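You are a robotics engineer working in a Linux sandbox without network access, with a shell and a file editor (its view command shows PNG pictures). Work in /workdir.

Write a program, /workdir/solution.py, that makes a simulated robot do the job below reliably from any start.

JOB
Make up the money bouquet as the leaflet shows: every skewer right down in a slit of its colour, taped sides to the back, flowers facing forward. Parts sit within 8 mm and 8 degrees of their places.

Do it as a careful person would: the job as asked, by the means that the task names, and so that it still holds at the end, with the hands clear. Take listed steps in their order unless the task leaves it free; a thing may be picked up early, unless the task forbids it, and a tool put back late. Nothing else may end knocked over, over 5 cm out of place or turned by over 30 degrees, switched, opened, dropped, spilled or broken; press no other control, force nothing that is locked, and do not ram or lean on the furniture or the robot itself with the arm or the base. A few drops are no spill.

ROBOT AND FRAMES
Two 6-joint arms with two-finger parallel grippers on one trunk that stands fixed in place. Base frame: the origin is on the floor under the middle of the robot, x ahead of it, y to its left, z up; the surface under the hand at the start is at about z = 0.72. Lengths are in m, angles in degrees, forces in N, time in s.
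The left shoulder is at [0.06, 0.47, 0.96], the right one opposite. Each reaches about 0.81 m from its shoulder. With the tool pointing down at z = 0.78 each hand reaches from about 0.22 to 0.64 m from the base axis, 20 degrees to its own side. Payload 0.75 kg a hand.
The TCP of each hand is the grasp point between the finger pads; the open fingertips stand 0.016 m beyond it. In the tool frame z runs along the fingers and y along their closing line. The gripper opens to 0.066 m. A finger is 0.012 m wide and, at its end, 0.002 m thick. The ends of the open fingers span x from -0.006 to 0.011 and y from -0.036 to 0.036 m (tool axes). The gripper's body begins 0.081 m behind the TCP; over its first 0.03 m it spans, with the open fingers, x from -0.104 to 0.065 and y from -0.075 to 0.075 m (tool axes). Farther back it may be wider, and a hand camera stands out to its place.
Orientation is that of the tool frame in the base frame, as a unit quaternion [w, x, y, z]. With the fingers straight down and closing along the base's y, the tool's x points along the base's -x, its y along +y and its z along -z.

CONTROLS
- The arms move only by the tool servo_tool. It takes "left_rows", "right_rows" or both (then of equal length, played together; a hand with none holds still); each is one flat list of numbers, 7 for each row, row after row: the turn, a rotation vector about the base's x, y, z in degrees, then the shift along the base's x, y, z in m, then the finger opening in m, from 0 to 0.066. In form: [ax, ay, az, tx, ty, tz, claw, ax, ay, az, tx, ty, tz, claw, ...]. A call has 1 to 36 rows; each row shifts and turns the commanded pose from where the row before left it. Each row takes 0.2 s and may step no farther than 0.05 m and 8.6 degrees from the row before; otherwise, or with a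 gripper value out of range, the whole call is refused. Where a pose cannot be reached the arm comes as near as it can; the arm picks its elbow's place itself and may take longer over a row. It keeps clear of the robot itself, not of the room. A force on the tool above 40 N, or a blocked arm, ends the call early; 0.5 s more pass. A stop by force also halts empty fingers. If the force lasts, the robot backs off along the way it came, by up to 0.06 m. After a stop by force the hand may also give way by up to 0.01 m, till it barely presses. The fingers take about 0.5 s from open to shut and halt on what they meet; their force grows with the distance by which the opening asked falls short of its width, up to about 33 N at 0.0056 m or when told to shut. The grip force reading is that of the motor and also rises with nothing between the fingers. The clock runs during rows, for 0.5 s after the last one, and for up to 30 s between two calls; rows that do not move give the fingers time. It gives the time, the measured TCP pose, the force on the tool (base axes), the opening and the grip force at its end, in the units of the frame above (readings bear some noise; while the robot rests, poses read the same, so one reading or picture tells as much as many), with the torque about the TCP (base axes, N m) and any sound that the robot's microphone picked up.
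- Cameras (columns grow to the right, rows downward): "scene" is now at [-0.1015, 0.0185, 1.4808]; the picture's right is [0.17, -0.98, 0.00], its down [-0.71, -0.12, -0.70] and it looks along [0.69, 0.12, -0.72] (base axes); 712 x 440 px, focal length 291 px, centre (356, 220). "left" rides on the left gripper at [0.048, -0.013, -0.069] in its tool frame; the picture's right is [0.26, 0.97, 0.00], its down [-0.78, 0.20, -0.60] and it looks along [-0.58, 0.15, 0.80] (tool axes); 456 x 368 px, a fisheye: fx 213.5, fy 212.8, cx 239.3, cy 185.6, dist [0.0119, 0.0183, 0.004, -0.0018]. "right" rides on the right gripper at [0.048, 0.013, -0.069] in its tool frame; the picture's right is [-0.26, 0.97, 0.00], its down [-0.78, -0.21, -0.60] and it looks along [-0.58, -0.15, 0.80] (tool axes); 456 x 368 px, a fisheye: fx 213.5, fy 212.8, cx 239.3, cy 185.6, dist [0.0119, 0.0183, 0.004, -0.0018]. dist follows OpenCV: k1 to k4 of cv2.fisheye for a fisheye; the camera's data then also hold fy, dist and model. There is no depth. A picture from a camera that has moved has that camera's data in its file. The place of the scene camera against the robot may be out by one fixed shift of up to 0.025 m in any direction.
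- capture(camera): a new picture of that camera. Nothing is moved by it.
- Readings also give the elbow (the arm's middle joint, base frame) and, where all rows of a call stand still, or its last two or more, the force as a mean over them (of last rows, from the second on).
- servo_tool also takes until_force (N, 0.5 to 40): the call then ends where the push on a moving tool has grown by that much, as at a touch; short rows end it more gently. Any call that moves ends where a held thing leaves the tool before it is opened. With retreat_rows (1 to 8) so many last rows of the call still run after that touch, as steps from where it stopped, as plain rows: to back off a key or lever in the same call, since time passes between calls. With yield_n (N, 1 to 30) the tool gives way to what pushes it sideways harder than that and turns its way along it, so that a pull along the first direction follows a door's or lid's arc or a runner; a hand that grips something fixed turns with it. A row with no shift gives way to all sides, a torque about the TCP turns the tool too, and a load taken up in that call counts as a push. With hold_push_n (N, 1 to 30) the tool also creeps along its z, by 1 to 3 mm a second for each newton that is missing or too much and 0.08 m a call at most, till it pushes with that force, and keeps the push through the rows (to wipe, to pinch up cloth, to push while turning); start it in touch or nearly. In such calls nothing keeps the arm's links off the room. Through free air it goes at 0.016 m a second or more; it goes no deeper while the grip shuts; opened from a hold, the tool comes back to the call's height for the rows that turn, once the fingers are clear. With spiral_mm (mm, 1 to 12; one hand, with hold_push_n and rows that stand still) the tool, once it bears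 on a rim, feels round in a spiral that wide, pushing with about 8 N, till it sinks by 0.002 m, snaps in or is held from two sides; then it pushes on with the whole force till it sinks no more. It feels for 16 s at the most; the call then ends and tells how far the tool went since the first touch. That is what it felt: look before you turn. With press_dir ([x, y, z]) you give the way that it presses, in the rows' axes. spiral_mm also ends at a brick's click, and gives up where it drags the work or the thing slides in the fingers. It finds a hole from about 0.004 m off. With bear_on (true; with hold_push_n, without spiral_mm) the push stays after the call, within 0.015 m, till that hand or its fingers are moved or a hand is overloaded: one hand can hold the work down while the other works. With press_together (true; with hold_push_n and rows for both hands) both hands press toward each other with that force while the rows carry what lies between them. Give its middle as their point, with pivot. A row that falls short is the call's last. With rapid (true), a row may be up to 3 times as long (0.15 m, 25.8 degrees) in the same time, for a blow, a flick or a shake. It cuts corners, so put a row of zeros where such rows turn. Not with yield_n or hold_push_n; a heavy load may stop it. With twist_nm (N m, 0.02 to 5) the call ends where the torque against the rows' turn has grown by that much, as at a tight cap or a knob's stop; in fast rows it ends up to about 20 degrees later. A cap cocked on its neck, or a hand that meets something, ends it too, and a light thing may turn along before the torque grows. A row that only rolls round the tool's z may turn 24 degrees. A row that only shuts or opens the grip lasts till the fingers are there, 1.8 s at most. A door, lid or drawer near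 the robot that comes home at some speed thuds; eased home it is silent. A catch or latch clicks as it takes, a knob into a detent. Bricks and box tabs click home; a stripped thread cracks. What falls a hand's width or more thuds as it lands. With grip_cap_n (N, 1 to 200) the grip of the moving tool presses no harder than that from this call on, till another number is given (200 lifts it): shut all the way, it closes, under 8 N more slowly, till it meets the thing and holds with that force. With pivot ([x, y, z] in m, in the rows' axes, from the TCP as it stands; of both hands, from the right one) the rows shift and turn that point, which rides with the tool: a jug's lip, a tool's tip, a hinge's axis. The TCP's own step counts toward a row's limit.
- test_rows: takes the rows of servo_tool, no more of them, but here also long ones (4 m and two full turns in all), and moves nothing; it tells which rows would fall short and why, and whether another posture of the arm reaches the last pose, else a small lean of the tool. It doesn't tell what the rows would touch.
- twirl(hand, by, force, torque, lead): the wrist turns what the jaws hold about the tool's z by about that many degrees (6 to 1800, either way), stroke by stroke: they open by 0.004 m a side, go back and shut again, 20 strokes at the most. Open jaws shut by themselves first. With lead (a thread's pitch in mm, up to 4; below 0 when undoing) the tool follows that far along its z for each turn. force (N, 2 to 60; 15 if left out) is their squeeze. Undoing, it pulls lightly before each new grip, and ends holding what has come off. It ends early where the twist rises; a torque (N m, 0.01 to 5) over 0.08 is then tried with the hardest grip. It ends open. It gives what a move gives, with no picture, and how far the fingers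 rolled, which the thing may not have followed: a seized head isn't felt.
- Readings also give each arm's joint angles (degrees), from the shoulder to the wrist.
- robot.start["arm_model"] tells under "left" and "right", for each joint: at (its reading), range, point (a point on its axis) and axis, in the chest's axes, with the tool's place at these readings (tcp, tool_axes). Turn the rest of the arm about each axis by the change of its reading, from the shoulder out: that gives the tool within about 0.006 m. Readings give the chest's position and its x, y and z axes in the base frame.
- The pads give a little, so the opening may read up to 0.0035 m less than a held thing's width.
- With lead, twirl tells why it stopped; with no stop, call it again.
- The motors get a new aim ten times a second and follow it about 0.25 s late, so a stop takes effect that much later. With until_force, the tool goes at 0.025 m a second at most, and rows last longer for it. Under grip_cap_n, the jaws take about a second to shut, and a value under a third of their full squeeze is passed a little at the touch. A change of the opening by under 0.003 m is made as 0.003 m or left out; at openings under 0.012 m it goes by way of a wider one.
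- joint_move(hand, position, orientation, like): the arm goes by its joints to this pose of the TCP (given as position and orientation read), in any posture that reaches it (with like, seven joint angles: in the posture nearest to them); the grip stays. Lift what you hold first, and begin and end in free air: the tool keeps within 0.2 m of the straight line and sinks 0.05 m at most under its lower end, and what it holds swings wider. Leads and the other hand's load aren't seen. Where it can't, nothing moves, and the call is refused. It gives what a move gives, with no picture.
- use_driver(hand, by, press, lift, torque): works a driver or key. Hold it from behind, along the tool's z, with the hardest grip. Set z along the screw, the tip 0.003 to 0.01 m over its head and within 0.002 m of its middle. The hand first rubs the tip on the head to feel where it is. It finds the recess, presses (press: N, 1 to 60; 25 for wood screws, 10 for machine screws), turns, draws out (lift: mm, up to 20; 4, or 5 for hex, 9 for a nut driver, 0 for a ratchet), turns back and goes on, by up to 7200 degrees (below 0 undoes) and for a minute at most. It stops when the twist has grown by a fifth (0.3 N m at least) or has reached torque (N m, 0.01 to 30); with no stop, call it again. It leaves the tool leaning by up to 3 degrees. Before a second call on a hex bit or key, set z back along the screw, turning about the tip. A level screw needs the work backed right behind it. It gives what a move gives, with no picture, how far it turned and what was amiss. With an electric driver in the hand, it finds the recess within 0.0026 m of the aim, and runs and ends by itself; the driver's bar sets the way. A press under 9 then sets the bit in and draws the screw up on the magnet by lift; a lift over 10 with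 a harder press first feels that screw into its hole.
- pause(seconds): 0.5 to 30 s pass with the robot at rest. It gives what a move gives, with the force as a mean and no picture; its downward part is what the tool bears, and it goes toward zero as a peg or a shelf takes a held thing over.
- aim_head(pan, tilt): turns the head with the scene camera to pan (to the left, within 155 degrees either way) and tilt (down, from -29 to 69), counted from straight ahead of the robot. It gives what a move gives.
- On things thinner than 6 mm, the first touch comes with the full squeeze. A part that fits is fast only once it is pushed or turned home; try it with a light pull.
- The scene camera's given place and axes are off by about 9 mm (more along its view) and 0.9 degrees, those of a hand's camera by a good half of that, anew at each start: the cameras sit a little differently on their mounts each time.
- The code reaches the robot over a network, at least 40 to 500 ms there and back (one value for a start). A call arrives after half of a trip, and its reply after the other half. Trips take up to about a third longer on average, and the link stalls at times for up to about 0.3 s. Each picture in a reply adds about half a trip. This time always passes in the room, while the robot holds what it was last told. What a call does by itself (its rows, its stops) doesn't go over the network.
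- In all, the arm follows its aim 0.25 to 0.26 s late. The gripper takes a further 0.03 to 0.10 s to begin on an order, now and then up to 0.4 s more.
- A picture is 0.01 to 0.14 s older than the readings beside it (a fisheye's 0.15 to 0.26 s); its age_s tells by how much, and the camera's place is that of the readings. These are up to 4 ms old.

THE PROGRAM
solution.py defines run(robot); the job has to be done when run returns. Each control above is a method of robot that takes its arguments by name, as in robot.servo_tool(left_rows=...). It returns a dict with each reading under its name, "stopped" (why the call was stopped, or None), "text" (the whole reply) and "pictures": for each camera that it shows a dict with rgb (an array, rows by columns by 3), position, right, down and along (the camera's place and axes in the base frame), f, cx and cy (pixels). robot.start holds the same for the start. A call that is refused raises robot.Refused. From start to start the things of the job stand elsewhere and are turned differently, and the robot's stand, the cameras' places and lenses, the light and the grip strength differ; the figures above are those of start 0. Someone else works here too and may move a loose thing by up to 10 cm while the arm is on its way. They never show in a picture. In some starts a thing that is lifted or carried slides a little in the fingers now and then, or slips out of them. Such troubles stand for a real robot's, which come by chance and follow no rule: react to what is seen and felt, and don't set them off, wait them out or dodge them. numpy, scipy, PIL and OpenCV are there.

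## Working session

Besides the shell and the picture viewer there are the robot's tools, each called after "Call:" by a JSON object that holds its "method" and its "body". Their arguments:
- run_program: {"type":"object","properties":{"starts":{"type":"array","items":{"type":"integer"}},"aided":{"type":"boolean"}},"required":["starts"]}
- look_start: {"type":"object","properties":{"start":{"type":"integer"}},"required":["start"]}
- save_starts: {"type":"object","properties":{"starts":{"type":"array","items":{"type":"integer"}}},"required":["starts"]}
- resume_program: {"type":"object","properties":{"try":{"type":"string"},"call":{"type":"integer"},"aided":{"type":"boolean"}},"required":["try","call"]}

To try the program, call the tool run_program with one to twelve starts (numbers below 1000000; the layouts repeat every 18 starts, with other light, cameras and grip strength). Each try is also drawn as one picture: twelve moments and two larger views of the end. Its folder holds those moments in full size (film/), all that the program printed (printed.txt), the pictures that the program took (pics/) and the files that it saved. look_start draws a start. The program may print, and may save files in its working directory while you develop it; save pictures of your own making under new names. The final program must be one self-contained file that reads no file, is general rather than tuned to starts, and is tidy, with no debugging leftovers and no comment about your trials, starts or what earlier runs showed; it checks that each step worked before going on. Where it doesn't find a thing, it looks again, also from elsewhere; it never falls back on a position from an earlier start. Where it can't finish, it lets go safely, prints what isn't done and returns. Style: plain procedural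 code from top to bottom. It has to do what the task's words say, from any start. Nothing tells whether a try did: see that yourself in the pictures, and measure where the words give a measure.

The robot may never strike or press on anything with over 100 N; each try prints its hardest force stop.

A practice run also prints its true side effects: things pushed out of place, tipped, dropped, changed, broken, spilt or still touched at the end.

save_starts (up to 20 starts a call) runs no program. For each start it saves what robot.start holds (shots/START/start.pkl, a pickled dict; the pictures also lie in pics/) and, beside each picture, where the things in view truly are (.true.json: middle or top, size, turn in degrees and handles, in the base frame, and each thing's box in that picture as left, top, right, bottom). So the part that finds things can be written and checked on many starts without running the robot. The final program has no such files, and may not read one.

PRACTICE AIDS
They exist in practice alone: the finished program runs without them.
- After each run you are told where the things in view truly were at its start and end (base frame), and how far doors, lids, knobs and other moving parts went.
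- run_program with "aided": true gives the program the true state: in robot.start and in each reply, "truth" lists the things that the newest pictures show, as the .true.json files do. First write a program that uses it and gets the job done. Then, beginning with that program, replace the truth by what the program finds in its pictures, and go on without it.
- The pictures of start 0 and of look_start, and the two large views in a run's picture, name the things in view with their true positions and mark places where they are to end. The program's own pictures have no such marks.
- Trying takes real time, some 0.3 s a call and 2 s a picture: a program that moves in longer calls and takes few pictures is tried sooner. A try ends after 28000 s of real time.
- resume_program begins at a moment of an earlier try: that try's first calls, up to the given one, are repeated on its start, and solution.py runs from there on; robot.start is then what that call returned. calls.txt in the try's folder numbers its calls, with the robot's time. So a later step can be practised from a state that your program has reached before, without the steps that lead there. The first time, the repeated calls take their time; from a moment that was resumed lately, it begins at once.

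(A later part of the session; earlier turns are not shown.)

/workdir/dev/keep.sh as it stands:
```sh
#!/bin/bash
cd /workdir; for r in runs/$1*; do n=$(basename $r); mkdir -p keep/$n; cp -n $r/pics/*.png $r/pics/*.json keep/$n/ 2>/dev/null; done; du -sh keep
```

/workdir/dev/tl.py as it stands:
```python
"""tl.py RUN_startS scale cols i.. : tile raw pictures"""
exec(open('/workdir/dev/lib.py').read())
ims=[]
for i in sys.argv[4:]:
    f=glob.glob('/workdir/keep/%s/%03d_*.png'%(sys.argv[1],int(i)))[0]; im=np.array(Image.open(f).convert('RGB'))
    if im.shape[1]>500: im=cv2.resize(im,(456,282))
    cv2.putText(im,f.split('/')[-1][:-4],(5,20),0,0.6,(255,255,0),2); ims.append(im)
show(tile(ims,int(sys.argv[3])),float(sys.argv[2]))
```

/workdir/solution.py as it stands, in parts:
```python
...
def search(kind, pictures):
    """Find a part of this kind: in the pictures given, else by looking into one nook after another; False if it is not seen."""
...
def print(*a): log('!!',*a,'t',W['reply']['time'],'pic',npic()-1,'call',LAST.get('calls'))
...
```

```bash
cd /workdir && cat src/*.py > solution.py && mkdir -p bak/057 && cp -r src bak/057/ && cat > dev/static.py <<'E'
import ast,builtins,re,collections
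s=open('/workdir/solution.py').read(); t=ast.parse(s)
loads=collections.Counter(n.id for n in ast.walk(t) if isinstance(n,ast.Name) and isinstance(n.ctx,ast.Load))
top=[]
for n in t.body:
    if isinstance(n,(ast.FunctionDef,ast.ClassDef)): top.append(n.name)
    elif isinstance(n,ast.Assign): top+=[x.id for tg in n.targets for x in ast.walk(tg) if isinstance(x,ast.Name)]
    elif isinstance(n,(ast.Import,ast.ImportFrom)): top+=[(a.asname or a.name) for a in n.names]
print('unused top',[x for x in top if not loads[x]],'dups',[x for x,c in collections.Counter(top).items() if c>1])
for f in t.body:
    if isinstance(f,ast.FunctionDef):
        st={n.id for n in ast.walk(f) if isinstance(n,ast.Name) and not isinstance(n.ctx,ast.Load)}|{a.arg for a in ast.walk(f) if isinstance(a,ast.arg)}|{n.name for n in ast.walk(f) if isinstance(n,(ast.FunctionDef,ast.ExceptHandler)) and n is not f and n.name}
        ld={n.id for n in ast.walk(f) if isinstance(n,ast.Name) and isinstance(n.ctx,ast.Load)}
        u=st-ld-{'_'}; d=ld-st-set(top)-set(dir(builtins))
        if u or d: print(f.name,'unused',u,'undefined',d)
print('lines',s.count('\n'),'longest',max(map(len,s.split('\n'))))
print([l.strip() for l in s.split('\n') if re.search(r'truth|open\(|pickle|debug|start \d|trial|imwrite|\bruns? (showed|\d)',l)])
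E
python3 dev/static.py; sed -n 1,45p solution.py
```

```text
unused top ['run'] dups []
way_in unused {'part'} undefined set()
lines 2445 longest 139
[]
"""Make up the money bouquet: every skewer goes, face forward, into the slit of its colour."""
from itertools import combinations, product

import cv2
import numpy as np
from scipy import ndimage
from scipy.optimize import least_squares
from scipy.spatial import cKDTree
from scipy.spatial.distance import cdist
from scipy.spatial.transform import Rotation

HANDS = ('left', 'right')
SIDE = {'left': 1.0, 'right': -1.0}
OTHER = {'left': 'right', 'right': 'left'}
UP = np.array([0.0, 0.0, 1.0])
RANDOM = np.random.default_rng(1)

# Everything that is learnt while the program runs.
W = {}


class Trouble(Exception):
    """A step did not work out."""


# ---------------------------------------------------------------- geometry

def turn(axis, angle):
    """Rotation(s) by angle (radians) about x, y or z (axis 0, 1, 2)."""
    angle = np.asarray(angle, float)
    i, j = (axis + 1) % 3, (axis + 2) % 3
    R = np.zeros(angle.shape + (3, 3))
    R[..., axis, axis] = 1
    R[..., i, i] = R[..., j, j] = np.cos(angle)
    R[..., j, i] = np.sin(angle)
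    R[..., i, j] = -R[..., j, i]
    return R


def spin(axis, degrees):
    return turn(axis, np.radians(degrees))


def frame(R=np.eye(3), p=(0, 0, 0)):
    T = np.eye(4)
```

```bash
cd /workdir && grep -n "way_in(\|straight_in(" src/*.py | cut -c1-190; grep -n "way_in\|straight_in" dev/dbg.py | cut -c1-200
```

```text
src/e_route.py:147:def way_in(part, slit, hand, grasp, scene):
src/e_route.py:255:def straight_in(part, slit, hand, grasp, scene):
src/e_route.py:257:    way = way_in(part, slit, hand, grasp, scene)
src/e_route.py:277:        stages = [{hand: sorted(sum((straight_in(part, slit, hand, grasp, scene) for grasp in grasps), []), key=first)[:20]
src/e_route.py:288:    return sorted(straight_in(part, slit, hand, grasp, surroundings(without=part))
src/i_handle.py:235:    way = way_in(part, slit, hand, as_held(part), surroundings(without=part))
src/i_handle.py:242:        way = way_in(part, slit, hand, as_held(part), surroundings(without=part))
```

```bash
cd /workdir && sed -i 's/way_in(part, slit/way_in(slit/; s/straight_in(part, slit/straight_in(slit/' src/e_route.py src/i_handle.py && cat src/*.py > solution.py && rm -rf bak/057/src && cp -r src bak/057/ && python3 dev/static.py && grep -n "way_in(\|straight_in(" solution.py | cut -c1-150 && python3 - <<'E'
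import ast
t=ast.parse(open('/workdir/solution.py').read())
F={f.name:f for f in t.body if isinstance(f,ast.FunctionDef)}
for f in F.values():
    local={n.id for n in ast.walk(f) if isinstance(n,ast.Name) and isinstance(n.ctx,ast.Store)}|{a.arg for a in ast.walk(f) if isinstance(a,ast.arg)}|{n.name for n in ast.walk(f) if isinstance(n,ast.FunctionDef) and n is not f}
    for c in ast.walk(f):
        if isinstance(c,ast.Call) and isinstance(c.func,ast.Name) and c.func.id in F:
            if c.func.id in local: print('shadowed call',f.name,c.func.id); continue
            a=F[c.func.id].args
            if any(isinstance(x,ast.Starred) for x in c.args) or a.vararg or a.kwarg: continue
            n=len(c.args)+len(c.keywords)
            if not len(a.args)-len(a.defaults)<=n<=len(a.args): print('arity',f.name,c.func.id,n)
print('checked')
E
```

```text
unused top ['run'] dups []
lines 2445 longest 139
[]
1003:def way_in(slit, hand, grasp, scene):
1111:def straight_in(slit, hand, grasp, scene):
1113:    way = way_in(slit, hand, grasp, scene)
1133:        stages = [{hand: sorted(sum((straight_in(slit, hand, grasp, scene) for grasp in grasps), []), key=first)[:20]
1144:    return sorted(straight_in(slit, hand, grasp, surroundings(without=part))
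2241:    way = way_in(slit, hand, as_held(part), surroundings(without=part))
2248:        way = way_in(slit, hand, as_held(part), surroundings(without=part))
checked
```

Call:
{"method": "run_program", "body": {"starts": [180,181,182,183,184,185,186,187,188,189,190,191]}}

```text
start 180: the program ran to its end; ended at 2572 s after 1085 calls; force stops 0; side effects: none; picture: runs/057_start180/film.png
truly, at the start (base frame, m): banknote on a skewer middle [0.342, 0.255, 0.849], turned -90.0 degrees; banknote on a skewer middle [0.402, 0.3, 0.849], turned -90.0 degrees; banknote on a skewer middle [0.462, 0.255, 0.849], turned -90.0 degrees; banknote on a skewer middle [0.522, 0.3, 0.849], turned -90.0 degrees; banknote on a skewer middle [0.582, 0.255, 0.849], turned -90.0 degrees; yellow wafers on a skewer middle [0.577, -0.205, 0.82], turned -90.0 degrees; green crackers on a skewer middle [0.538, -0.28, 0.809], turned -90.0 degrees; purple sweet on a skewer middle [0.497, -0.205, 0.818], turned -90.0 degrees; blue greeting on a skewer middle [0.464, -0.28, 0.792], turned -90.0 degrees; black owl on a skewer middle [0.424, -0.205, 0.798], turned -90.0 degrees; red silk daisy middle [0.286, -0.156, 0.728], turned 157.0 degrees; orange silk daisy middle [0.34, -0.103, 0.728], turned -139.0 degrees; wrapped foot with marked slits middle [0.535, 0.02, 0.868], turned -90.0 degrees
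truly, at the end (base frame, m): banknote on a skewer middle [0.542, 0.022, 0.885], turned -90.0 degrees; banknote on a skewer middle [0.534, 0.066, 0.881], turned -87.0 degrees; banknote on a skewer middle [0.534, -0.026, 0.881], turned -94.0 degrees; banknote on a skewer middle [0.525, 0.109, 0.872], turned -83.0 degrees; banknote on a skewer middle [0.524, -0.068, 0.872], turned -97.0 degrees; yellow wafers on a skewer middle [0.481, 0.019, 0.859], turned -90.0 degrees; green crackers on a skewer middle [0.48, 0.077, 0.843], turned -90.0 degrees; purple sweet on a skewer middle [0.481, -0.038, 0.852], turned -91.0 degrees; blue greeting on a skewer middle [0.453, 0.037, 0.828], turned -92.0 degrees; black owl on a skewer middle [0.452, -0.006, 0.833], turned -86.0 degrees; red silk daisy middle [0.453, 0.076, 0.816], turned -101.0 degrees; orange silk daisy middle [0.453, -0.035, 0.815], turned -78.0 degrees; pink thank-you topper middle [0.426, 0.456, 0.78], turned -90.0 degrees; purple sweet carton middle [0.32, 0.46, 0.755], turned -90.0 degrees; purple sweet carton middle [0.32, 0.53, 0.755], turned -90.0 degrees; purple sweet carton middle [0.32, 0.6, 0.755], turned -90.0 degrees
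the bouquet is made up

start 181: the program ran to its end; ended at 2851 s after 1277 calls; force stops 0; side effects: none; picture: runs/057_start181/film.png
truly, at the start (base frame, m): banknote on a skewer middle [0.392, 0.155, 0.849], turned -90.0 degrees; banknote on a skewer middle [0.452, 0.2, 0.849], turned -90.0 degrees; banknote on a skewer middle [0.512, 0.155, 0.849], turned -90.0 degrees; banknote on a skewer middle [0.572, 0.2, 0.849], turned -90.0 degrees; banknote on a skewer middle [0.632, 0.155, 0.849], turned -90.0 degrees; yellow wafers on a skewer middle [0.627, -0.305, 0.82], turned -90.0 degrees; green crackers on a skewer middle [0.588, -0.38, 0.809], turned -90.0 degrees; purple sweet on a skewer middle [0.547, -0.305, 0.818], turned -90.0 degrees; blue greeting on a skewer middle [0.514, -0.38, 0.792], turned -90.0 degrees; black owl on a skewer middle [0.474, -0.305, 0.798], turned -90.0 degrees; red silk daisy middle [0.425, -0.176, 0.728], turned -11.0 degrees; orange silk daisy middle [0.353, -0.079, 0.728], turned -118.0 degrees; wrapped foot with marked slits middle [0.585, -0.08, 0.868], turned -90.0 degrees
truly, at the end (base frame, m): banknote on a skewer middle [0.592, -0.08, 0.885], turned -90.0 degrees; banknote on a skewer middle [0.584, -0.033, 0.881], turned -87.0 degrees; banknote on a skewer middle [0.584, -0.125, 0.881], turned -93.0 degrees; banknote on a skewer middle [0.575, 0.009, 0.872], turned -83.0 degrees; banknote on a skewer middle [0.575, -0.168, 0.872], turned -97.0 degrees; yellow wafers on a skewer middle [0.531, -0.081, 0.859], turned -90.0 degrees; green crackers on a skewer middle [0.531, -0.023, 0.843], turned -90.0 degrees; purple sweet on a skewer middle [0.531, -0.138, 0.852], turned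 -90.0 degrees; blue greeting on a skewer middle [0.503, -0.063, 0.828], turned -92.0 degrees; black owl on a skewer middle [0.502, -0.106, 0.833], turned -85.0 degrees; red silk daisy middle [0.503, -0.024, 0.816], turned -101.0 degrees; orange silk daisy middle [0.503, -0.136, 0.816], turned -78.0 degrees; purple sweet carton middle [0.37, 0.43, 0.755], turned -90.0 degrees; purple sweet carton middle [0.37, 0.5, 0.755], turned -90.0 degrees; pink thank-you topper middle [0.476, 0.356, 0.78], turned -90.0 degrees; purple sweet carton middle [0.37, 0.36, 0.755], turned -90.0 degrees
the bouquet is made up

start 182: the program ran to its end; ended at 2711 s after 1254 calls; force stops 0; side effects: none; picture: runs/057_start182/film.png
truly, at the start (base frame, m): banknote on a skewer middle [0.292, 0.255, 0.849], turned -90.0 degrees; banknote on a skewer middle [0.352, 0.3, 0.849], turned -90.0 degrees; banknote on a skewer middle [0.412, 0.255, 0.849], turned -90.0 degrees; banknote on a skewer middle [0.472, 0.3, 0.849], turned -90.0 degrees; banknote on a skewer middle [0.532, 0.255, 0.849], turned -90.0 degrees; yellow wafers on a skewer middle [0.527, -0.205, 0.82], turned -90.0 degrees; green crackers on a skewer middle [0.488, -0.28, 0.809], turned -90.0 degrees; purple sweet on a skewer middle [0.447, -0.205, 0.818], turned -90.0 degrees; blue greeting on a skewer middle [0.414, -0.28, 0.792], turned -90.0 degrees; black owl on a skewer middle [0.374, -0.205, 0.798], turned -90.0 degrees; red silk daisy middle [0.256, -0.14, 0.728], turned 117.0 degrees; orange silk daisy middle [0.306, 0.007, 0.728], turned -112.0 degrees; wrapped foot with marked slits middle [0.485, 0.02, 0.868], turned -90.0 degrees; pink thank-you topper middle [0.376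, 0.456, 0.78], turned -90.0 degrees; bouquet leaflet middle [0.736, 0.02, 1.069], turned -90.0 degrees; purple sweet carton middle [0.27, 0.46, 0.755], turned -90.0 degrees
truly, at the end (base frame, m): banknote on a skewer middle [0.492, 0.02, 0.885], turned -90.0 degrees; banknote on a skewer middle [0.484, 0.067, 0.881], turned -87.0 degrees; banknote on a skewer middle [0.484, -0.025, 0.881], turned -93.0 degrees; banknote on a skewer middle [0.475, 0.109, 0.872], turned -83.0 degrees; banknote on a skewer middle [0.475, -0.068, 0.872], turned -97.0 degrees; yellow wafers on a skewer middle [0.431, 0.019, 0.859], turned -90.0 degrees; green crackers on a skewer middle [0.431, 0.077, 0.843], turned -90.0 degrees; purple sweet on a skewer middle [0.431, -0.038, 0.852], turned -90.0 degrees; blue greeting on a skewer middle [0.403, 0.037, 0.828], turned -92.0 degrees; black owl on a skewer middle [0.402, -0.006, 0.833], turned -85.0 degrees; red silk daisy middle [0.403, 0.076, 0.816], turned -101.0 degrees; orange silk daisy middle [0.403, -0.035, 0.815], turned -78.0 degrees; pink thank-you topper middle [0.376, 0.456, 0.78], turned -90.0 degrees; purple sweet carton middle [0.27, 0.46, 0.755], turned -90.0 degrees; purple sweet carton middle [0.27, 0.53, 0.755], turned -90.0 degrees; purple sweet carton middle [0.27, 0.6, 0.755], turned -90.0 degrees
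red slit: it has moved in the fingers
the bouquet is made up

start 183: the program ran to its end; ended at 3375 s after 1423 calls; force stops 1, the hardest at 40 N; side effects: none; picture: runs/057_start183/film.png
truly, at the start (base frame, m): banknote on a skewer middle [0.342, 0.105, 0.849], turned -90.0 degrees; banknote on a skewer middle [0.402, 0.15, 0.849], turned -90.0 degrees; banknote on a skewer middle [0.462, 0.105, 0.849], turned -90.0 degrees; banknote on a skewer middle [0.522, 0.15, 0.849], turned -90.0 degrees; banknote on a skewer middle [0.582, 0.105, 0.849], turned -90.0 degrees; yellow wafers on a skewer middle [0.577, -0.355, 0.82], turned -90.0 degrees; green crackers on a skewer middle [0.538, -0.43, 0.809], turned -90.0 degrees; purple sweet on a skewer middle [0.497, -0.355, 0.818], turned -90.0 degrees; blue greeting on a skewer middle [0.464, -0.43, 0.792], turned -90.0 degrees; black owl on a skewer middle [0.424, -0.355, 0.798], turned -90.0 degrees; red silk daisy middle [0.346, -0.274, 0.728], turned 32.0 degrees; orange silk daisy middle [0.337, -0.087, 0.728], turned -164.0 degrees; green cracker carton middle [0.41, 0.675, 0.764], turned -90.0 degrees; yellow wafer carton middle [0.33, 0.675, 0.764], turned -90.0 degrees; green cracker carton middle [0.41, 0.758, 0.764], turned -90.0 degrees; purple sweet carton middle [0.32, 0.52, 0.755], turned -90.0 degrees
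truly, at the end (base frame, m): banknote on a skewer middle [0.542, -0.131, 0.885], turned -89.0 degrees; banknote on a skewer middle [0.533, -0.084, 0.881], turned -86.0 degrees; banknote on a skewer middle [0.534, -0.175, 0.881], turned -93.0 degrees; banknote on a skewer middle [0.523, -0.041, 0.872], turned -82.0 degrees; banknote on a skewer middle [0.525, -0.218, 0.872], turned -96.0 degrees; yellow wafers on a skewer middle [0.481, -0.131, 0.859], turned -89.0 degrees; green crackers on a skewer middle [0.479, -0.074, 0.843], turned -89.0 degrees; purple sweet on a skewer middle [0.481, -0.189, 0.852], turned -90.0 degrees; blue greeting on a skewer middle [0.452, -0.114, 0.828], turned -91.0 degrees; black owl on a skewer middle [0.452, -0.158, 0.833], turned -85.0 degrees; red silk daisy middle [0.452, -0.076, 0.816], turned -101.0 degrees; orange silk daisy middle [0.453, -0.186, 0.815], turned -77.0 degrees; purple sweet carton middle [0.32, 0.45, 0.755], turned -90.0 degrees; purple sweet carton middle [0.32, 0.52, 0.755], turned -90.0 degrees; purple sweet carton middle [0.32, 0.38, 0.755], turned -90.0 degrees; pink thank-you topper middle [0.426, 0.306, 0.78], turned -90.0 degrees
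orange slit: it has moved in the fingers
orange slit: it has moved in the fingers
the bouquet is made up

start 184: the program ran to its end; ended at 2518 s after 1239 calls; force stops 1, the hardest at 41 N; side effects: none; picture: runs/057_start184/film.png
truly, at the start (base frame, m): banknote on a skewer middle [0.292, 0.205, 0.849], turned -90.0 degrees; banknote on a skewer middle [0.352, 0.25, 0.849], turned -90.0 degrees; banknote on a skewer middle [0.412, 0.205, 0.849], turned -90.0 degrees; banknote on a skewer middle [0.472, 0.25, 0.849], turned -90.0 degrees; banknote on a skewer middle [0.532, 0.205, 0.849], turned -90.0 degrees; yellow wafers on a skewer middle [0.527, -0.255, 0.82], turned -90.0 degrees; green crackers on a skewer middle [0.488, -0.33, 0.809], turned -90.0 degrees; purple sweet on a skewer middle [0.447, -0.255, 0.818], turned -90.0 degrees; blue greeting on a skewer middle [0.414, -0.33, 0.792], turned -90.0 degrees; black owl on a skewer middle [0.374, -0.255, 0.798], turned -90.0 degrees; red silk daisy middle [0.321, -0.336, 0.762], turned 121.0 degrees; orange silk daisy middle [0.305, -0.007, 0.728], turned -176.0 degrees; wrapped foot with marked slits middle [0.485, -0.03, 0.868], turned -90.0 degrees; pink thank-you topper middle [0.376, 0.406, 0.78], turned -90.0 degrees
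truly, at the end (base frame, m): banknote on a skewer middle [0.492, -0.031, 0.885], turned -90.0 degrees; banknote on a skewer middle [0.484, 0.017, 0.881], turned -87.0 degrees; banknote on a skewer middle [0.484, -0.075, 0.881], turned -93.0 degrees; banknote on a skewer middle [0.474, 0.059, 0.872], turned -83.0 degrees; banknote on a skewer middle [0.475, -0.118, 0.872], turned -97.0 degrees; yellow wafers on a skewer middle [0.431, -0.031, 0.859], turned -90.0 degrees; green crackers on a skewer middle [0.431, 0.027, 0.843], turned -90.0 degrees; purple sweet on a skewer middle [0.432, -0.088, 0.852], turned -90.0 degrees; blue greeting on a skewer middle [0.403, -0.013, 0.828], turned -92.0 degrees; black owl on a skewer middle [0.402, -0.056, 0.833], turned -86.0 degrees; red silk daisy middle [0.403, 0.026, 0.816], turned -101.0 degrees; orange silk daisy middle [0.403, -0.086, 0.816], turned -78.0 degrees; pink thank-you topper middle [0.376, 0.406, 0.78], turned -90.0 degrees; purple sweet carton middle [0.27, 0.48, 0.755], turned -90.0 degrees; purple sweet carton middle [0.27, 0.41, 0.755], turned -90.0 degrees; purple sweet carton middle [0.27, 0.55, 0.755], turned -90.0 degrees
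orange slit: the hand met something
orange slit: the hand met something
the bouquet is made up

start 185: the program ran to its end; ended at 3053 s after 1340 calls; force stops 0; side effects: none; picture: runs/057_start185/film.png
truly, at the start (base frame, m): banknote on a skewer middle [0.342, 0.255, 0.849], turned -90.0 degrees; banknote on a skewer middle [0.402, 0.3, 0.849], turned -90.0 degrees; banknote on a skewer middle [0.462, 0.255, 0.849], turned -90.0 degrees; banknote on a skewer middle [0.522, 0.3, 0.849], turned -90.0 degrees; banknote on a skewer middle [0.582, 0.255, 0.849], turned -90.0 degrees; yellow wafers on a skewer middle [0.578, -0.205, 0.82], turned -90.0 degrees; green crackers on a skewer middle [0.538, -0.28, 0.809], turned -90.0 degrees; purple sweet on a skewer middle [0.498, -0.205, 0.818], turned -90.0 degrees; blue greeting on a skewer middle [0.464, -0.28, 0.792], turned -90.0 degrees; black owl on a skewer middle [0.424, -0.205, 0.798], turned -90.0 degrees; red silk daisy middle [0.263, -0.122, 0.728], turned 16.0 degrees; orange silk daisy middle [0.338, -0.092, 0.728], turned -144.0 degrees; wrapped foot with marked slits middle [0.535, 0.02, 0.868], turned -90.0 degrees; pink thank-you topper middle [0.425, 0.456, 0.78], turned -90.0 degrees; purple sweet carton middle [0.32, 0.46, 0.755], turned -90.0 degrees
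truly, at the end (base frame, m): banknote on a skewer middle [0.542, 0.02, 0.885], turned -91.0 degrees; banknote on a skewer middle [0.534, 0.066, 0.881], turned -87.0 degrees; banknote on a skewer middle [0.533, -0.026, 0.881], turned -94.0 degrees; banknote on a skewer middle [0.525, 0.108, 0.872], turned -84.0 degrees; banknote on a skewer middle [0.523, -0.068, 0.872], turned -98.0 degrees; yellow wafers on a skewer middle [0.481, 0.019, 0.859], turned -91.0 degrees; green crackers on a skewer middle [0.481, 0.077, 0.843], turned -90.0 degrees; purple sweet on a skewer middle [0.48, -0.038, 0.852], turned -91.0 degrees; blue greeting on a skewer middle [0.453, 0.037, 0.828], turned -93.0 degrees; black owl on a skewer middle [0.451, -0.006, 0.833], turned -86.0 degrees; red silk daisy middle [0.453, 0.076, 0.816], turned -102.0 degrees; orange silk daisy middle [0.452, -0.035, 0.815], turned -78.0 degrees; pink thank-you topper middle [0.425, 0.456, 0.78], turned -90.0 degrees; purple sweet carton middle [0.32, 0.46, 0.755], turned -90.0 degrees; purple sweet carton middle [0.32, 0.53, 0.755], turned -90.0 degrees; purple sweet carton middle [0.32, 0.6, 0.755], turned -90.0 degrees
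pink slit: it is not seen in its slit
the bouquet is made up

start 186: the program ran to its end; ended at 2896 s after 1183 calls; force stops 0; side effects: none; picture: runs/057_start186/film.png
truly, at the start (base frame, m): banknote on a skewer middle [0.342, 0.155, 0.849], turned -90.0 degrees; banknote on a skewer middle [0.402, 0.2, 0.849], turned -90.0 degrees; banknote on a skewer middle [0.462, 0.155, 0.849], turned -90.0 degrees; banknote on a skewer middle [0.522, 0.2, 0.849], turned -90.0 degrees; banknote on a skewer middle [0.582, 0.155, 0.849], turned -90.0 degrees; yellow wafers on a skewer middle [0.577, -0.305, 0.82], turned -90.0 degrees; green crackers on a skewer middle [0.538, -0.38, 0.809], turned -90.0 degrees; purple sweet on a skewer middle [0.497, -0.305, 0.818], turned -90.0 degrees; blue greeting on a skewer middle [0.464, -0.38, 0.792], turned -90.0 degrees; black owl on a skewer middle [0.424, -0.305, 0.798], turned -90.0 degrees; orange silk daisy middle [0.336, -0.019, 0.728], turned 38.0 degrees; wrapped foot with marked slits middle [0.535, -0.08, 0.868], turned -90.0 degrees; pink thank-you topper middle [0.426, 0.356, 0.78], turned -90.0 degrees; purple sweet carton middle [0.32, 0.36, 0.755], turned -90.0 degrees
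truly, at the end (base frame, m): banknote on a skewer middle [0.542, -0.081, 0.885], turned -90.0 degrees; banknote on a skewer middle [0.534, -0.033, 0.881], turned -87.0 degrees; banknote on a skewer middle [0.534, -0.125, 0.881], turned -93.0 degrees; banknote on a skewer middle [0.525, 0.009, 0.872], turned -83.0 degrees; banknote on a skewer middle [0.525, -0.168, 0.872], turned -97.0 degrees; yellow wafers on a skewer middle [0.481, -0.081, 0.859], turned -90.0 degrees; green crackers on a skewer middle [0.481, -0.023, 0.843], turned -90.0 degrees; purple sweet on a skewer middle [0.483, -0.138, 0.852], turned -90.0 degrees; blue greeting on a skewer middle [0.453, -0.063, 0.828], turned -92.0 degrees; black owl on a skewer middle [0.452, -0.106, 0.833], turned -85.0 degrees; red silk daisy middle [0.453, -0.024, 0.816], turned -101.0 degrees; orange silk daisy middle [0.453, -0.135, 0.815], turned -78.0 degrees; pink thank-you topper middle [0.426, 0.356, 0.78], turned -90.0 degrees; purple sweet carton middle [0.32, 0.43, 0.755], turned -90.0 degrees; purple sweet carton middle [0.32, 0.5, 0.755], turned -90.0 degrees; purple sweet carton middle [0.32, 0.36, 0.755], turned -90.0 degrees
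the bouquet is made up

start 187: the program ran to its end; ended at 3044 s after 1303 calls; force stops 0; side effects: none; picture: runs/057_start187/film.png
truly, at the start (base frame, m): banknote on a skewer middle [0.392, 0.205, 0.849], turned -90.0 degrees; banknote on a skewer middle [0.452, 0.25, 0.849], turned -90.0 degrees; banknote on a skewer middle [0.512, 0.205, 0.849], turned -90.0 degrees; banknote on a skewer middle [0.572, 0.25, 0.849], turned -90.0 degrees; banknote on a skewer middle [0.632, 0.205, 0.849], turned -90.0 degrees; yellow wafers on a skewer middle [0.627, -0.255, 0.82], turned -90.0 degrees; green crackers on a skewer middle [0.588, -0.33, 0.809], turned -90.0 degrees; purple sweet on a skewer middle [0.547, -0.255, 0.818], turned -90.0 degrees; blue greeting on a skewer middle [0.514, -0.33, 0.792], turned -90.0 degrees; black owl on a skewer middle [0.474, -0.255, 0.798], turned -90.0 degrees; red silk daisy middle [0.443, 0.011, 0.728], turned -178.0 degrees; orange silk daisy middle [0.695, -0.213, 0.728], turned -29.0 degrees; yellow wafer carton middle [0.38, 0.775, 0.764], turned -90.0 degrees; purple sweet carton middle [0.37, 0.62, 0.755], turned -90.0 degrees; green cracker carton middle [0.46, 0.775, 0.764], turned -90.0 degrees; purple sweet carton middle [0.37, 0.55, 0.755], turned -90.0 degrees
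truly, at the end (base frame, m): banknote on a skewer middle [0.592, -0.029, 0.885], turned -90.0 degrees; banknote on a skewer middle [0.584, 0.017, 0.881], turned -87.0 degrees; banknote on a skewer middle [0.584, -0.075, 0.881], turned -93.0 degrees; banknote on a skewer middle [0.575, 0.059, 0.872], turned -83.0 degrees; banknote on a skewer middle [0.575, -0.118, 0.872], turned -97.0 degrees; yellow wafers on a skewer middle [0.531, -0.031, 0.859], turned -90.0 degrees; green crackers on a skewer middle [0.53, 0.027, 0.843], turned -90.0 degrees; purple sweet on a skewer middle [0.531, -0.088, 0.852], turned -90.0 degrees; blue greeting on a skewer middle [0.503, -0.013, 0.828], turned -92.0 degrees; black owl on a skewer middle [0.502, -0.056, 0.833], turned -85.0 degrees; red silk daisy middle [0.503, 0.026, 0.816], turned -101.0 degrees; orange silk daisy middle [0.503, -0.085, 0.815], turned -78.0 degrees; purple sweet carton middle [0.37, 0.48, 0.755], turned -90.0 degrees; pink thank-you topper middle [0.476, 0.406, 0.78], turned -90.0 degrees; purple sweet carton middle [0.37, 0.41, 0.755], turned -90.0 degrees; purple sweet carton middle [0.37, 0.55, 0.755], turned -90.0 degrees
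the bouquet is made up

start 188: the program ran to its end; ended at 3297 s after 1458 calls; force stops 0; side effects: none; picture: runs/057_start188/film.png
truly, at the start (base frame, m): banknote on a skewer middle [0.292, 0.305, 0.849], turned -90.0 degrees; banknote on a skewer middle [0.352, 0.35, 0.849], turned -90.0 degrees; banknote on a skewer middle [0.412, 0.305, 0.849], turned -90.0 degrees; banknote on a skewer middle [0.472, 0.35, 0.849], turned -90.0 degrees; banknote on a skewer middle [0.532, 0.305, 0.849], turned -90.0 degrees; yellow wafers on a skewer middle [0.527, -0.155, 0.82], turned -90.0 degrees; green crackers on a skewer middle [0.488, -0.23, 0.809], turned -90.0 degrees; purple sweet on a skewer middle [0.447, -0.155, 0.818], turned -90.0 degrees; blue greeting on a skewer middle [0.414, -0.23, 0.792], turned -90.0 degrees; black owl on a skewer middle [0.374, -0.155, 0.798], turned -90.0 degrees; red silk daisy middle [0.298, -0.048, 0.725], turned -130.0 degrees; orange silk daisy middle [0.305, -0.054, 0.728], turned 109.0 degrees; wrapped foot with marked slits middle [0.485, 0.07, 0.868], turned -90.0 degrees; bouquet leaflet middle [0.736, 0.07, 1.069], turned -90.0 degrees
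truly, at the end (base frame, m): banknote on a skewer middle [0.492, 0.068, 0.885], turned -90.0 degrees; banknote on a skewer middle [0.484, 0.115, 0.881], turned -87.0 degrees; banknote on a skewer middle [0.484, 0.023, 0.881], turned -93.0 degrees; banknote on a skewer middle [0.475, 0.158, 0.872], turned -83.0 degrees; banknote on a skewer middle [0.475, -0.019, 0.872], turned -97.0 degrees; yellow wafers on a skewer middle [0.431, 0.068, 0.859], turned -90.0 degrees; green crackers on a skewer middle [0.43, 0.126, 0.843], turned -90.0 degrees; purple sweet on a skewer middle [0.43, 0.011, 0.852], turned -90.0 degrees; blue greeting on a skewer middle [0.403, 0.086, 0.828], turned -92.0 degrees; black owl on a skewer middle [0.402, 0.042, 0.833], turned -85.0 degrees; red silk daisy middle [0.403, 0.124, 0.816], turned -101.0 degrees; orange silk daisy middle [0.403, 0.014, 0.815], turned -78.0 degrees; pink thank-you topper middle [0.376, 0.506, 0.78], turned -90.0 degrees; purple sweet carton middle [0.27, 0.51, 0.755], turned -90.0 degrees; purple sweet carton middle [0.27, 0.58, 0.755], turned -90.0 degrees; purple sweet carton middle [0.27, 0.65, 0.755], turned -90.0 degrees
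blue slit: the slit is out of reach
red slit: it has moved in the fingers
the bouquet is made up

start 189: the program ran to its end; ended at 2381 s after 1162 calls; force stops 0; side effects: none; picture: runs/057_start189/film.png
truly, at the start (base frame, m): banknote on a skewer middle [0.292, 0.305, 0.849], turned -90.0 degrees; banknote on a skewer middle [0.352, 0.35, 0.849], turned -90.0 degrees; banknote on a skewer middle [0.412, 0.305, 0.849], turned -90.0 degrees; banknote on a skewer middle [0.472, 0.35, 0.849], turned -90.0 degrees; banknote on a skewer middle [0.532, 0.305, 0.849], turned -90.0 degrees; yellow wafers on a skewer middle [0.527, -0.155, 0.82], turned -90.0 degrees; green crackers on a skewer middle [0.488, -0.23, 0.809], turned -90.0 degrees; purple sweet on a skewer middle [0.447, -0.155, 0.818], turned -90.0 degrees; blue greeting on a skewer middle [0.414, -0.23, 0.792], turned -90.0 degrees; black owl on a skewer middle [0.374, -0.155, 0.798], turned -90.0 degrees; red silk daisy middle [0.387, -0.243, 0.762], turned 176.0 degrees; orange silk daisy middle [0.292, 0.122, 0.728], turned 168.0 degrees; wrapped foot with marked slits middle [0.485, 0.07, 0.868], turned -90.0 degrees; pink thank-you topper middle [0.376, 0.506, 0.78], turned -90.0 degrees
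truly, at the end (base frame, m): banknote on a skewer middle [0.491, 0.071, 0.885], turned -90.0 degrees; banknote on a skewer middle [0.483, 0.117, 0.881], turned -86.0 degrees; banknote on a skewer middle [0.483, 0.025, 0.881], turned -93.0 degrees; banknote on a skewer middle [0.473, 0.159, 0.872], turned -83.0 degrees; banknote on a skewer middle [0.474, -0.018, 0.872], turned -97.0 degrees; yellow wafers on a skewer middle [0.43, 0.069, 0.859], turned -90.0 degrees; green crackers on a skewer middle [0.429, 0.127, 0.843], turned -89.0 degrees; purple sweet on a skewer middle [0.43, 0.012, 0.852], turned -90.0 degrees; blue greeting on a skewer middle [0.402, 0.087, 0.828], turned -92.0 degrees; black owl on a skewer middle [0.401, 0.043, 0.833], turned -85.0 degrees; red silk daisy middle [0.402, 0.125, 0.816], turned -101.0 degrees; orange silk daisy middle [0.402, 0.014, 0.816], turned -78.0 degrees; pink thank-you topper middle [0.376, 0.506, 0.78], turned -90.0 degrees; purple sweet carton middle [0.27, 0.51, 0.755], turned -90.0 degrees; purple sweet carton middle [0.27, 0.58, 0.755], turned -90.0 degrees; purple sweet carton middle [0.27, 0.65, 0.755], turned -90.0 degrees
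the bouquet is made up

start 190: the program ran to its end; ended at 4561 s after 1768 calls; force stops 0; side effects: mb red on the floor; picture: runs/057_start190/film.png
truly, at the start (base frame, m): banknote on a skewer middle [0.342, 0.155, 0.849], turned -90.0 degrees; banknote on a skewer middle [0.402, 0.2, 0.849], turned -90.0 degrees; banknote on a skewer middle [0.462, 0.155, 0.849], turned -90.0 degrees; banknote on a skewer middle [0.522, 0.2, 0.849], turned -90.0 degrees; banknote on a skewer middle [0.582, 0.155, 0.849], turned -90.0 degrees; yellow wafers on a skewer middle [0.578, -0.305, 0.82], turned -90.0 degrees; green crackers on a skewer middle [0.538, -0.38, 0.809], turned -90.0 degrees; purple sweet on a skewer middle [0.498, -0.305, 0.818], turned -90.0 degrees; blue greeting on a skewer middle [0.464, -0.38, 0.792], turned -90.0 degrees; black owl on a skewer middle [0.424, -0.305, 0.798], turned -90.0 degrees; red silk daisy middle [0.29, -0.244, 0.728], turned -30.0 degrees; orange silk daisy middle [0.378, 0.027, 0.728], turned -179.0 degrees; wrapped foot with marked slits middle [0.536, -0.08, 0.868], turned -90.0 degrees; pink thank-you topper middle [0.426, 0.356, 0.78], turned -90.0 degrees; purple sweet carton middle [0.32, 0.36, 0.755], turned -90.0 degrees; bouquet leaflet middle [0.786, -0.08, 1.069], turned -90.0 degrees
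truly, at the end (base frame, m): banknote on a skewer middle [0.542, -0.079, 0.885], turned -90.0 degrees; banknote on a skewer middle [0.534, -0.033, 0.881], turned -87.0 degrees; banknote on a skewer middle [0.534, -0.125, 0.881], turned -93.0 degrees; banknote on a skewer middle [0.525, 0.009, 0.872], turned -83.0 degrees; banknote on a skewer middle [0.525, -0.168, 0.872], turned -97.0 degrees; yellow wafers on a skewer middle [0.481, -0.08, 0.859], turned -90.0 degrees; green crackers on a skewer middle [0.48, -0.023, 0.843], turned -90.0 degrees; purple sweet on a skewer middle [0.48, -0.138, 0.852], turned -90.0 degrees; blue greeting on a skewer middle [0.453, -0.063, 0.828], turned -92.0 degrees; black owl on a skewer middle [0.452, -0.106, 0.833], turned -85.0 degrees; orange silk daisy middle [0.453, -0.135, 0.815], turned -78.0 degrees; pink thank-you topper middle [0.426, 0.356, 0.78], turned -90.0 degrees; purple sweet carton middle [0.32, 0.43, 0.755], turned -90.0 degrees; purple sweet carton middle [0.32, 0.5, 0.755], turned -90.0 degrees; purple sweet carton middle [0.32, 0.36, 0.755], turned -90.0 degrees; purple sweet carton middle [0.32, 0.57, 0.755], turned -90.0 degrees
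red slit: it is no longer in the hand
the red daisy is nowhere to be seen
the red daisy is nowhere to be seen
not done: the slits in red

start 191: the program ran to its end; ended at 3161 s after 1405 calls; force stops 0; side effects: none; picture: runs/057_start191/film.png
truly, at the start (base frame, m): banknote on a skewer middle [0.392, 0.155, 0.849], turned -90.0 degrees; banknote on a skewer middle [0.452, 0.2, 0.849], turned -90.0 degrees; banknote on a skewer middle [0.512, 0.155, 0.849], turned -90.0 degrees; banknote on a skewer middle [0.572, 0.2, 0.849], turned -90.0 degrees; banknote on a skewer middle [0.632, 0.155, 0.849], turned -90.0 degrees; yellow wafers on a skewer middle [0.627, -0.305, 0.82], turned -90.0 degrees; green crackers on a skewer middle [0.588, -0.38, 0.809], turned -90.0 degrees; purple sweet on a skewer middle [0.547, -0.305, 0.818], turned -90.0 degrees; blue greeting on a skewer middle [0.514, -0.38, 0.792], turned -90.0 degrees; black owl on a skewer middle [0.474, -0.305, 0.798], turned -90.0 degrees; red silk daisy middle [0.358, -0.244, 0.728], turned -169.0 degrees; orange silk daisy middle [0.39, -0.082, 0.728], turned 145.0 degrees; wrapped foot with marked slits middle [0.585, -0.08, 0.868], turned -90.0 degrees; pink thank-you topper middle [0.476, 0.356, 0.78], turned -90.0 degrees; purple sweet carton middle [0.37, 0.36, 0.755], turned -90.0 degrees
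truly, at the end (base frame, m): banknote on a skewer middle [0.592, -0.08, 0.885], turned -90.0 degrees; banknote on a skewer middle [0.584, -0.033, 0.881], turned -87.0 degrees; banknote on a skewer middle [0.584, -0.125, 0.881], turned -93.0 degrees; banknote on a skewer middle [0.575, 0.009, 0.872], turned -83.0 degrees; banknote on a skewer middle [0.575, -0.168, 0.872], turned -97.0 degrees; yellow wafers on a skewer middle [0.531, -0.081, 0.859], turned -90.0 degrees; green crackers on a skewer middle [0.531, -0.023, 0.843], turned -90.0 degrees; purple sweet on a skewer middle [0.532, -0.138, 0.852], turned -90.0 degrees; blue greeting on a skewer middle [0.503, -0.063, 0.828], turned -92.0 degrees; black owl on a skewer middle [0.502, -0.106, 0.833], turned -85.0 degrees; red silk daisy middle [0.503, -0.024, 0.816], turned -101.0 degrees; orange silk daisy middle [0.503, -0.135, 0.815], turned -78.0 degrees; purple sweet carton middle [0.37, 0.43, 0.755], turned -90.0 degrees; purple sweet carton middle [0.37, 0.5, 0.755], turned -90.0 degrees; pink thank-you topper middle [0.476, 0.356, 0.78], turned -90.0 degrees; purple sweet carton middle [0.37, 0.36, 0.755], turned -90.0 degrees
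the bouquet is made up
```

```bash
cd /workdir && bash dev/keep.sh 057 >/dev/null 2>&1; ls runs/057_start190/ runs/057_start190/film | tr '\n' ' '; ls keep/057_start190/*.png | sed 's/.*\///; s/.png//' | sort -n | tr '\n' ' ' | sed 's/_left/l/g; s/_right/r/g' | cut -c700-1500; echo; sed -n 1,2p runs/057_start190/calls.txt | cut -c1-200; grep -in "stop\|thud\|slip" runs/057_start190/calls.txt | cut -c1-220 | head
```

```text
runs/057_start190/: calls.txt film film.png pics printed.txt solution.py  runs/057_start190/film: 00_0s.png 01_94s.png 02_223s.png 03_457s.png 04_886s.png 05_1224s.png 06_1511s.png 07_2064s.png 08_2817s.png 09_3460s.png 10_4041s.png 11_4561s.png 1040r 1041l 1069r 1073r 1079r 1082r 1095r 1099l 1102l 1105l 1110l 1111r 1116l 1120l 1123l 1124r 1127l 1130l 1133l 1136l 1137r 1140l 1144l 1147l 1148r 1151l 1154l 1160l 1166r 1170r 1173r 1176r 1179r 1182r 1185r 1189r 1193r 1197r 1201r 1204r 1207r 1210r 1214r 1217r 1220r 1225r 1228r 1233r 1236r 1240r 1243r 1246r 1250l 1256l 1262l 1269r 1272r 1275r 1279r 1284r 1288r 1291r 1294r 1297r 1303l 1309l 1313l 1317r 1320r 1323r 1326r 1331r 1334r 1339l 1342l 1345l 1350r 1356r 1362r 1365r 1368r 1374r 1379l 1382l 1385l 1389r 1394r 1400r 1404l 1407l 1410l 1415l 1419l 1422l 1425l 1428l 1432l 1436r 1439r 1443r 1446r 1449r 1452r 1455r 1460r 1463r 1466r 1470r 1475r 1478r 1484r 1488r 1491r 1495r 1498r 1503r 1506r 1509r 1512r 1517r 1520r 1523r 1527r 1533r 1536r 1539r 1542r 1545r 1550r 1557r 1561r 1564r 1567r 157

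1 1.8 s joint_move
2 3.8 s servo_tool
```

View /workdir/runs/057_start191/film.png

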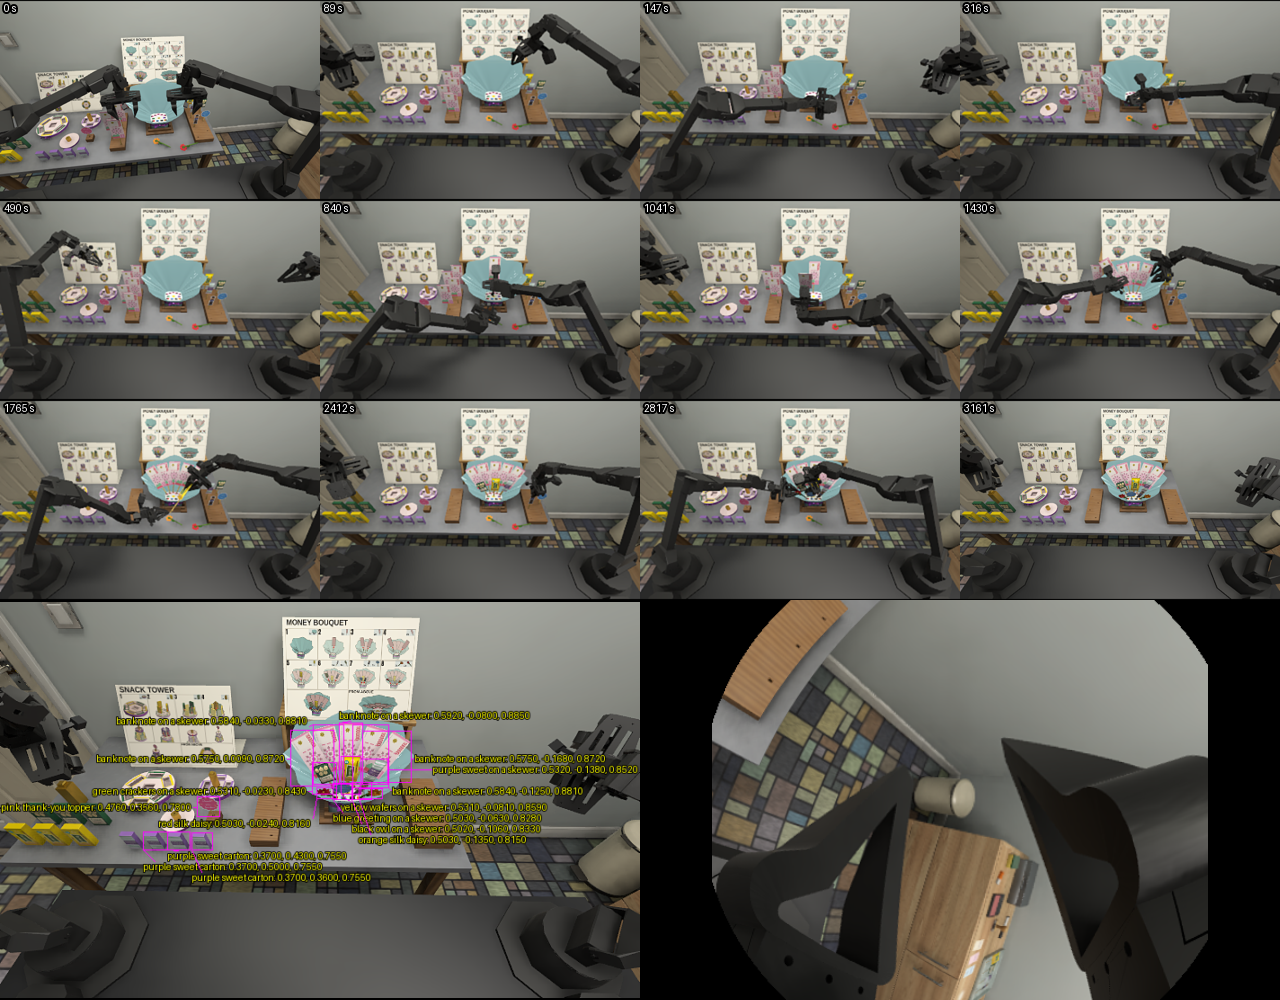

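```bash
cd /workdir && OPENBLAS_NUM_THREADS=1 python3 dev/tl.py 057_start190 1.0 4 1073 1079 1082 1095 1099 1102 1105 1110 && sed -n 1070,1100p runs/057_start190/calls.txt | tr '\n' ';' | sed 's/servo_tool/sv/g'
```

```text
1070 2658.2 s capture;1071 2665.5 s sv;1072 2666.7 s sv;1073 2667.2 s capture;1074 2674.2 s sv;1075 2675.3 s sv;1076 2675.8 s capture;1077 2681.8 s sv;1078 2683.0 s sv;1079 2683.4 s capture;1080 2684.3 s capture;1081 2691.8 s sv;1082 2692.9 s sv;1083 2693.4 s capture;1084 2697.2 s sv;1085 2698.4 s sv;1086 2698.9 s capture;1087 2707.7 s sv;1088 2714.2 s sv;1089 2716.0 s joint_move;1090 2718.5 s sv;1091 2719.6 s sv;1092 2720.1 s capture;1093 2723.4 s sv;1094 2725.0 s joint_move;1095 2730.0 s sv;1096 2732.8 s sv;1097 2733.9 s sv;1098 2734.4 s capture;1099 2743.1 s sv;1100 2746.6 s sv;
```

View /workdir/pics/z.png

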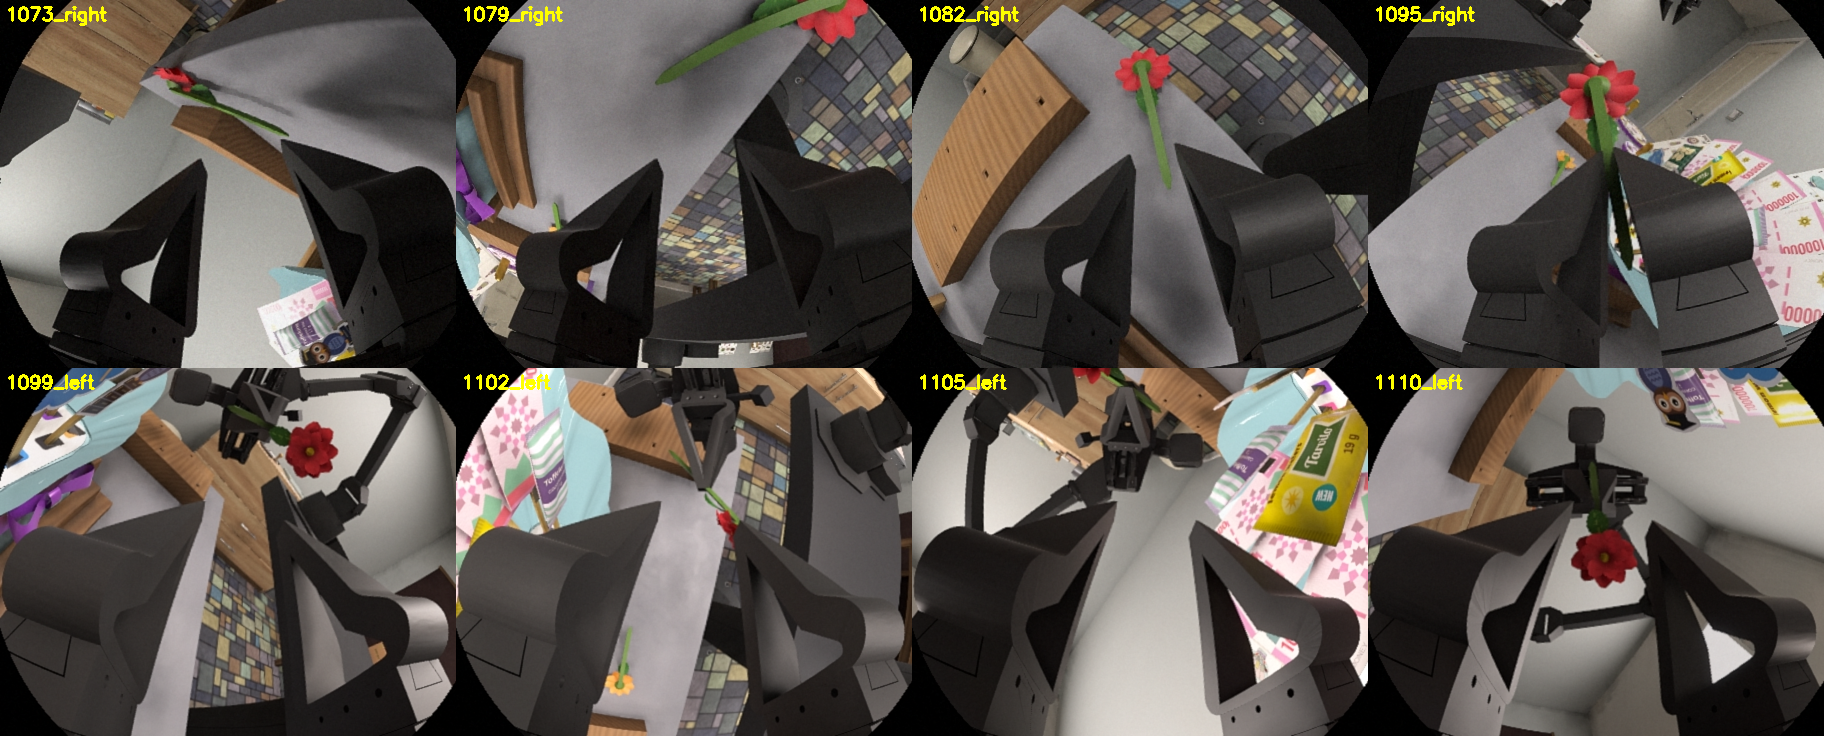

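```bash
cd /workdir && OPENBLAS_NUM_THREADS=1 python3 dev/tl.py 057_start190 0.9 5 1111 1116 1120 1123 1124 1127 1130 1133 1136 1137 1140 1144 1147 1148 1151 1154 1160 1166 1170 1173
```

```text
(no output)
```

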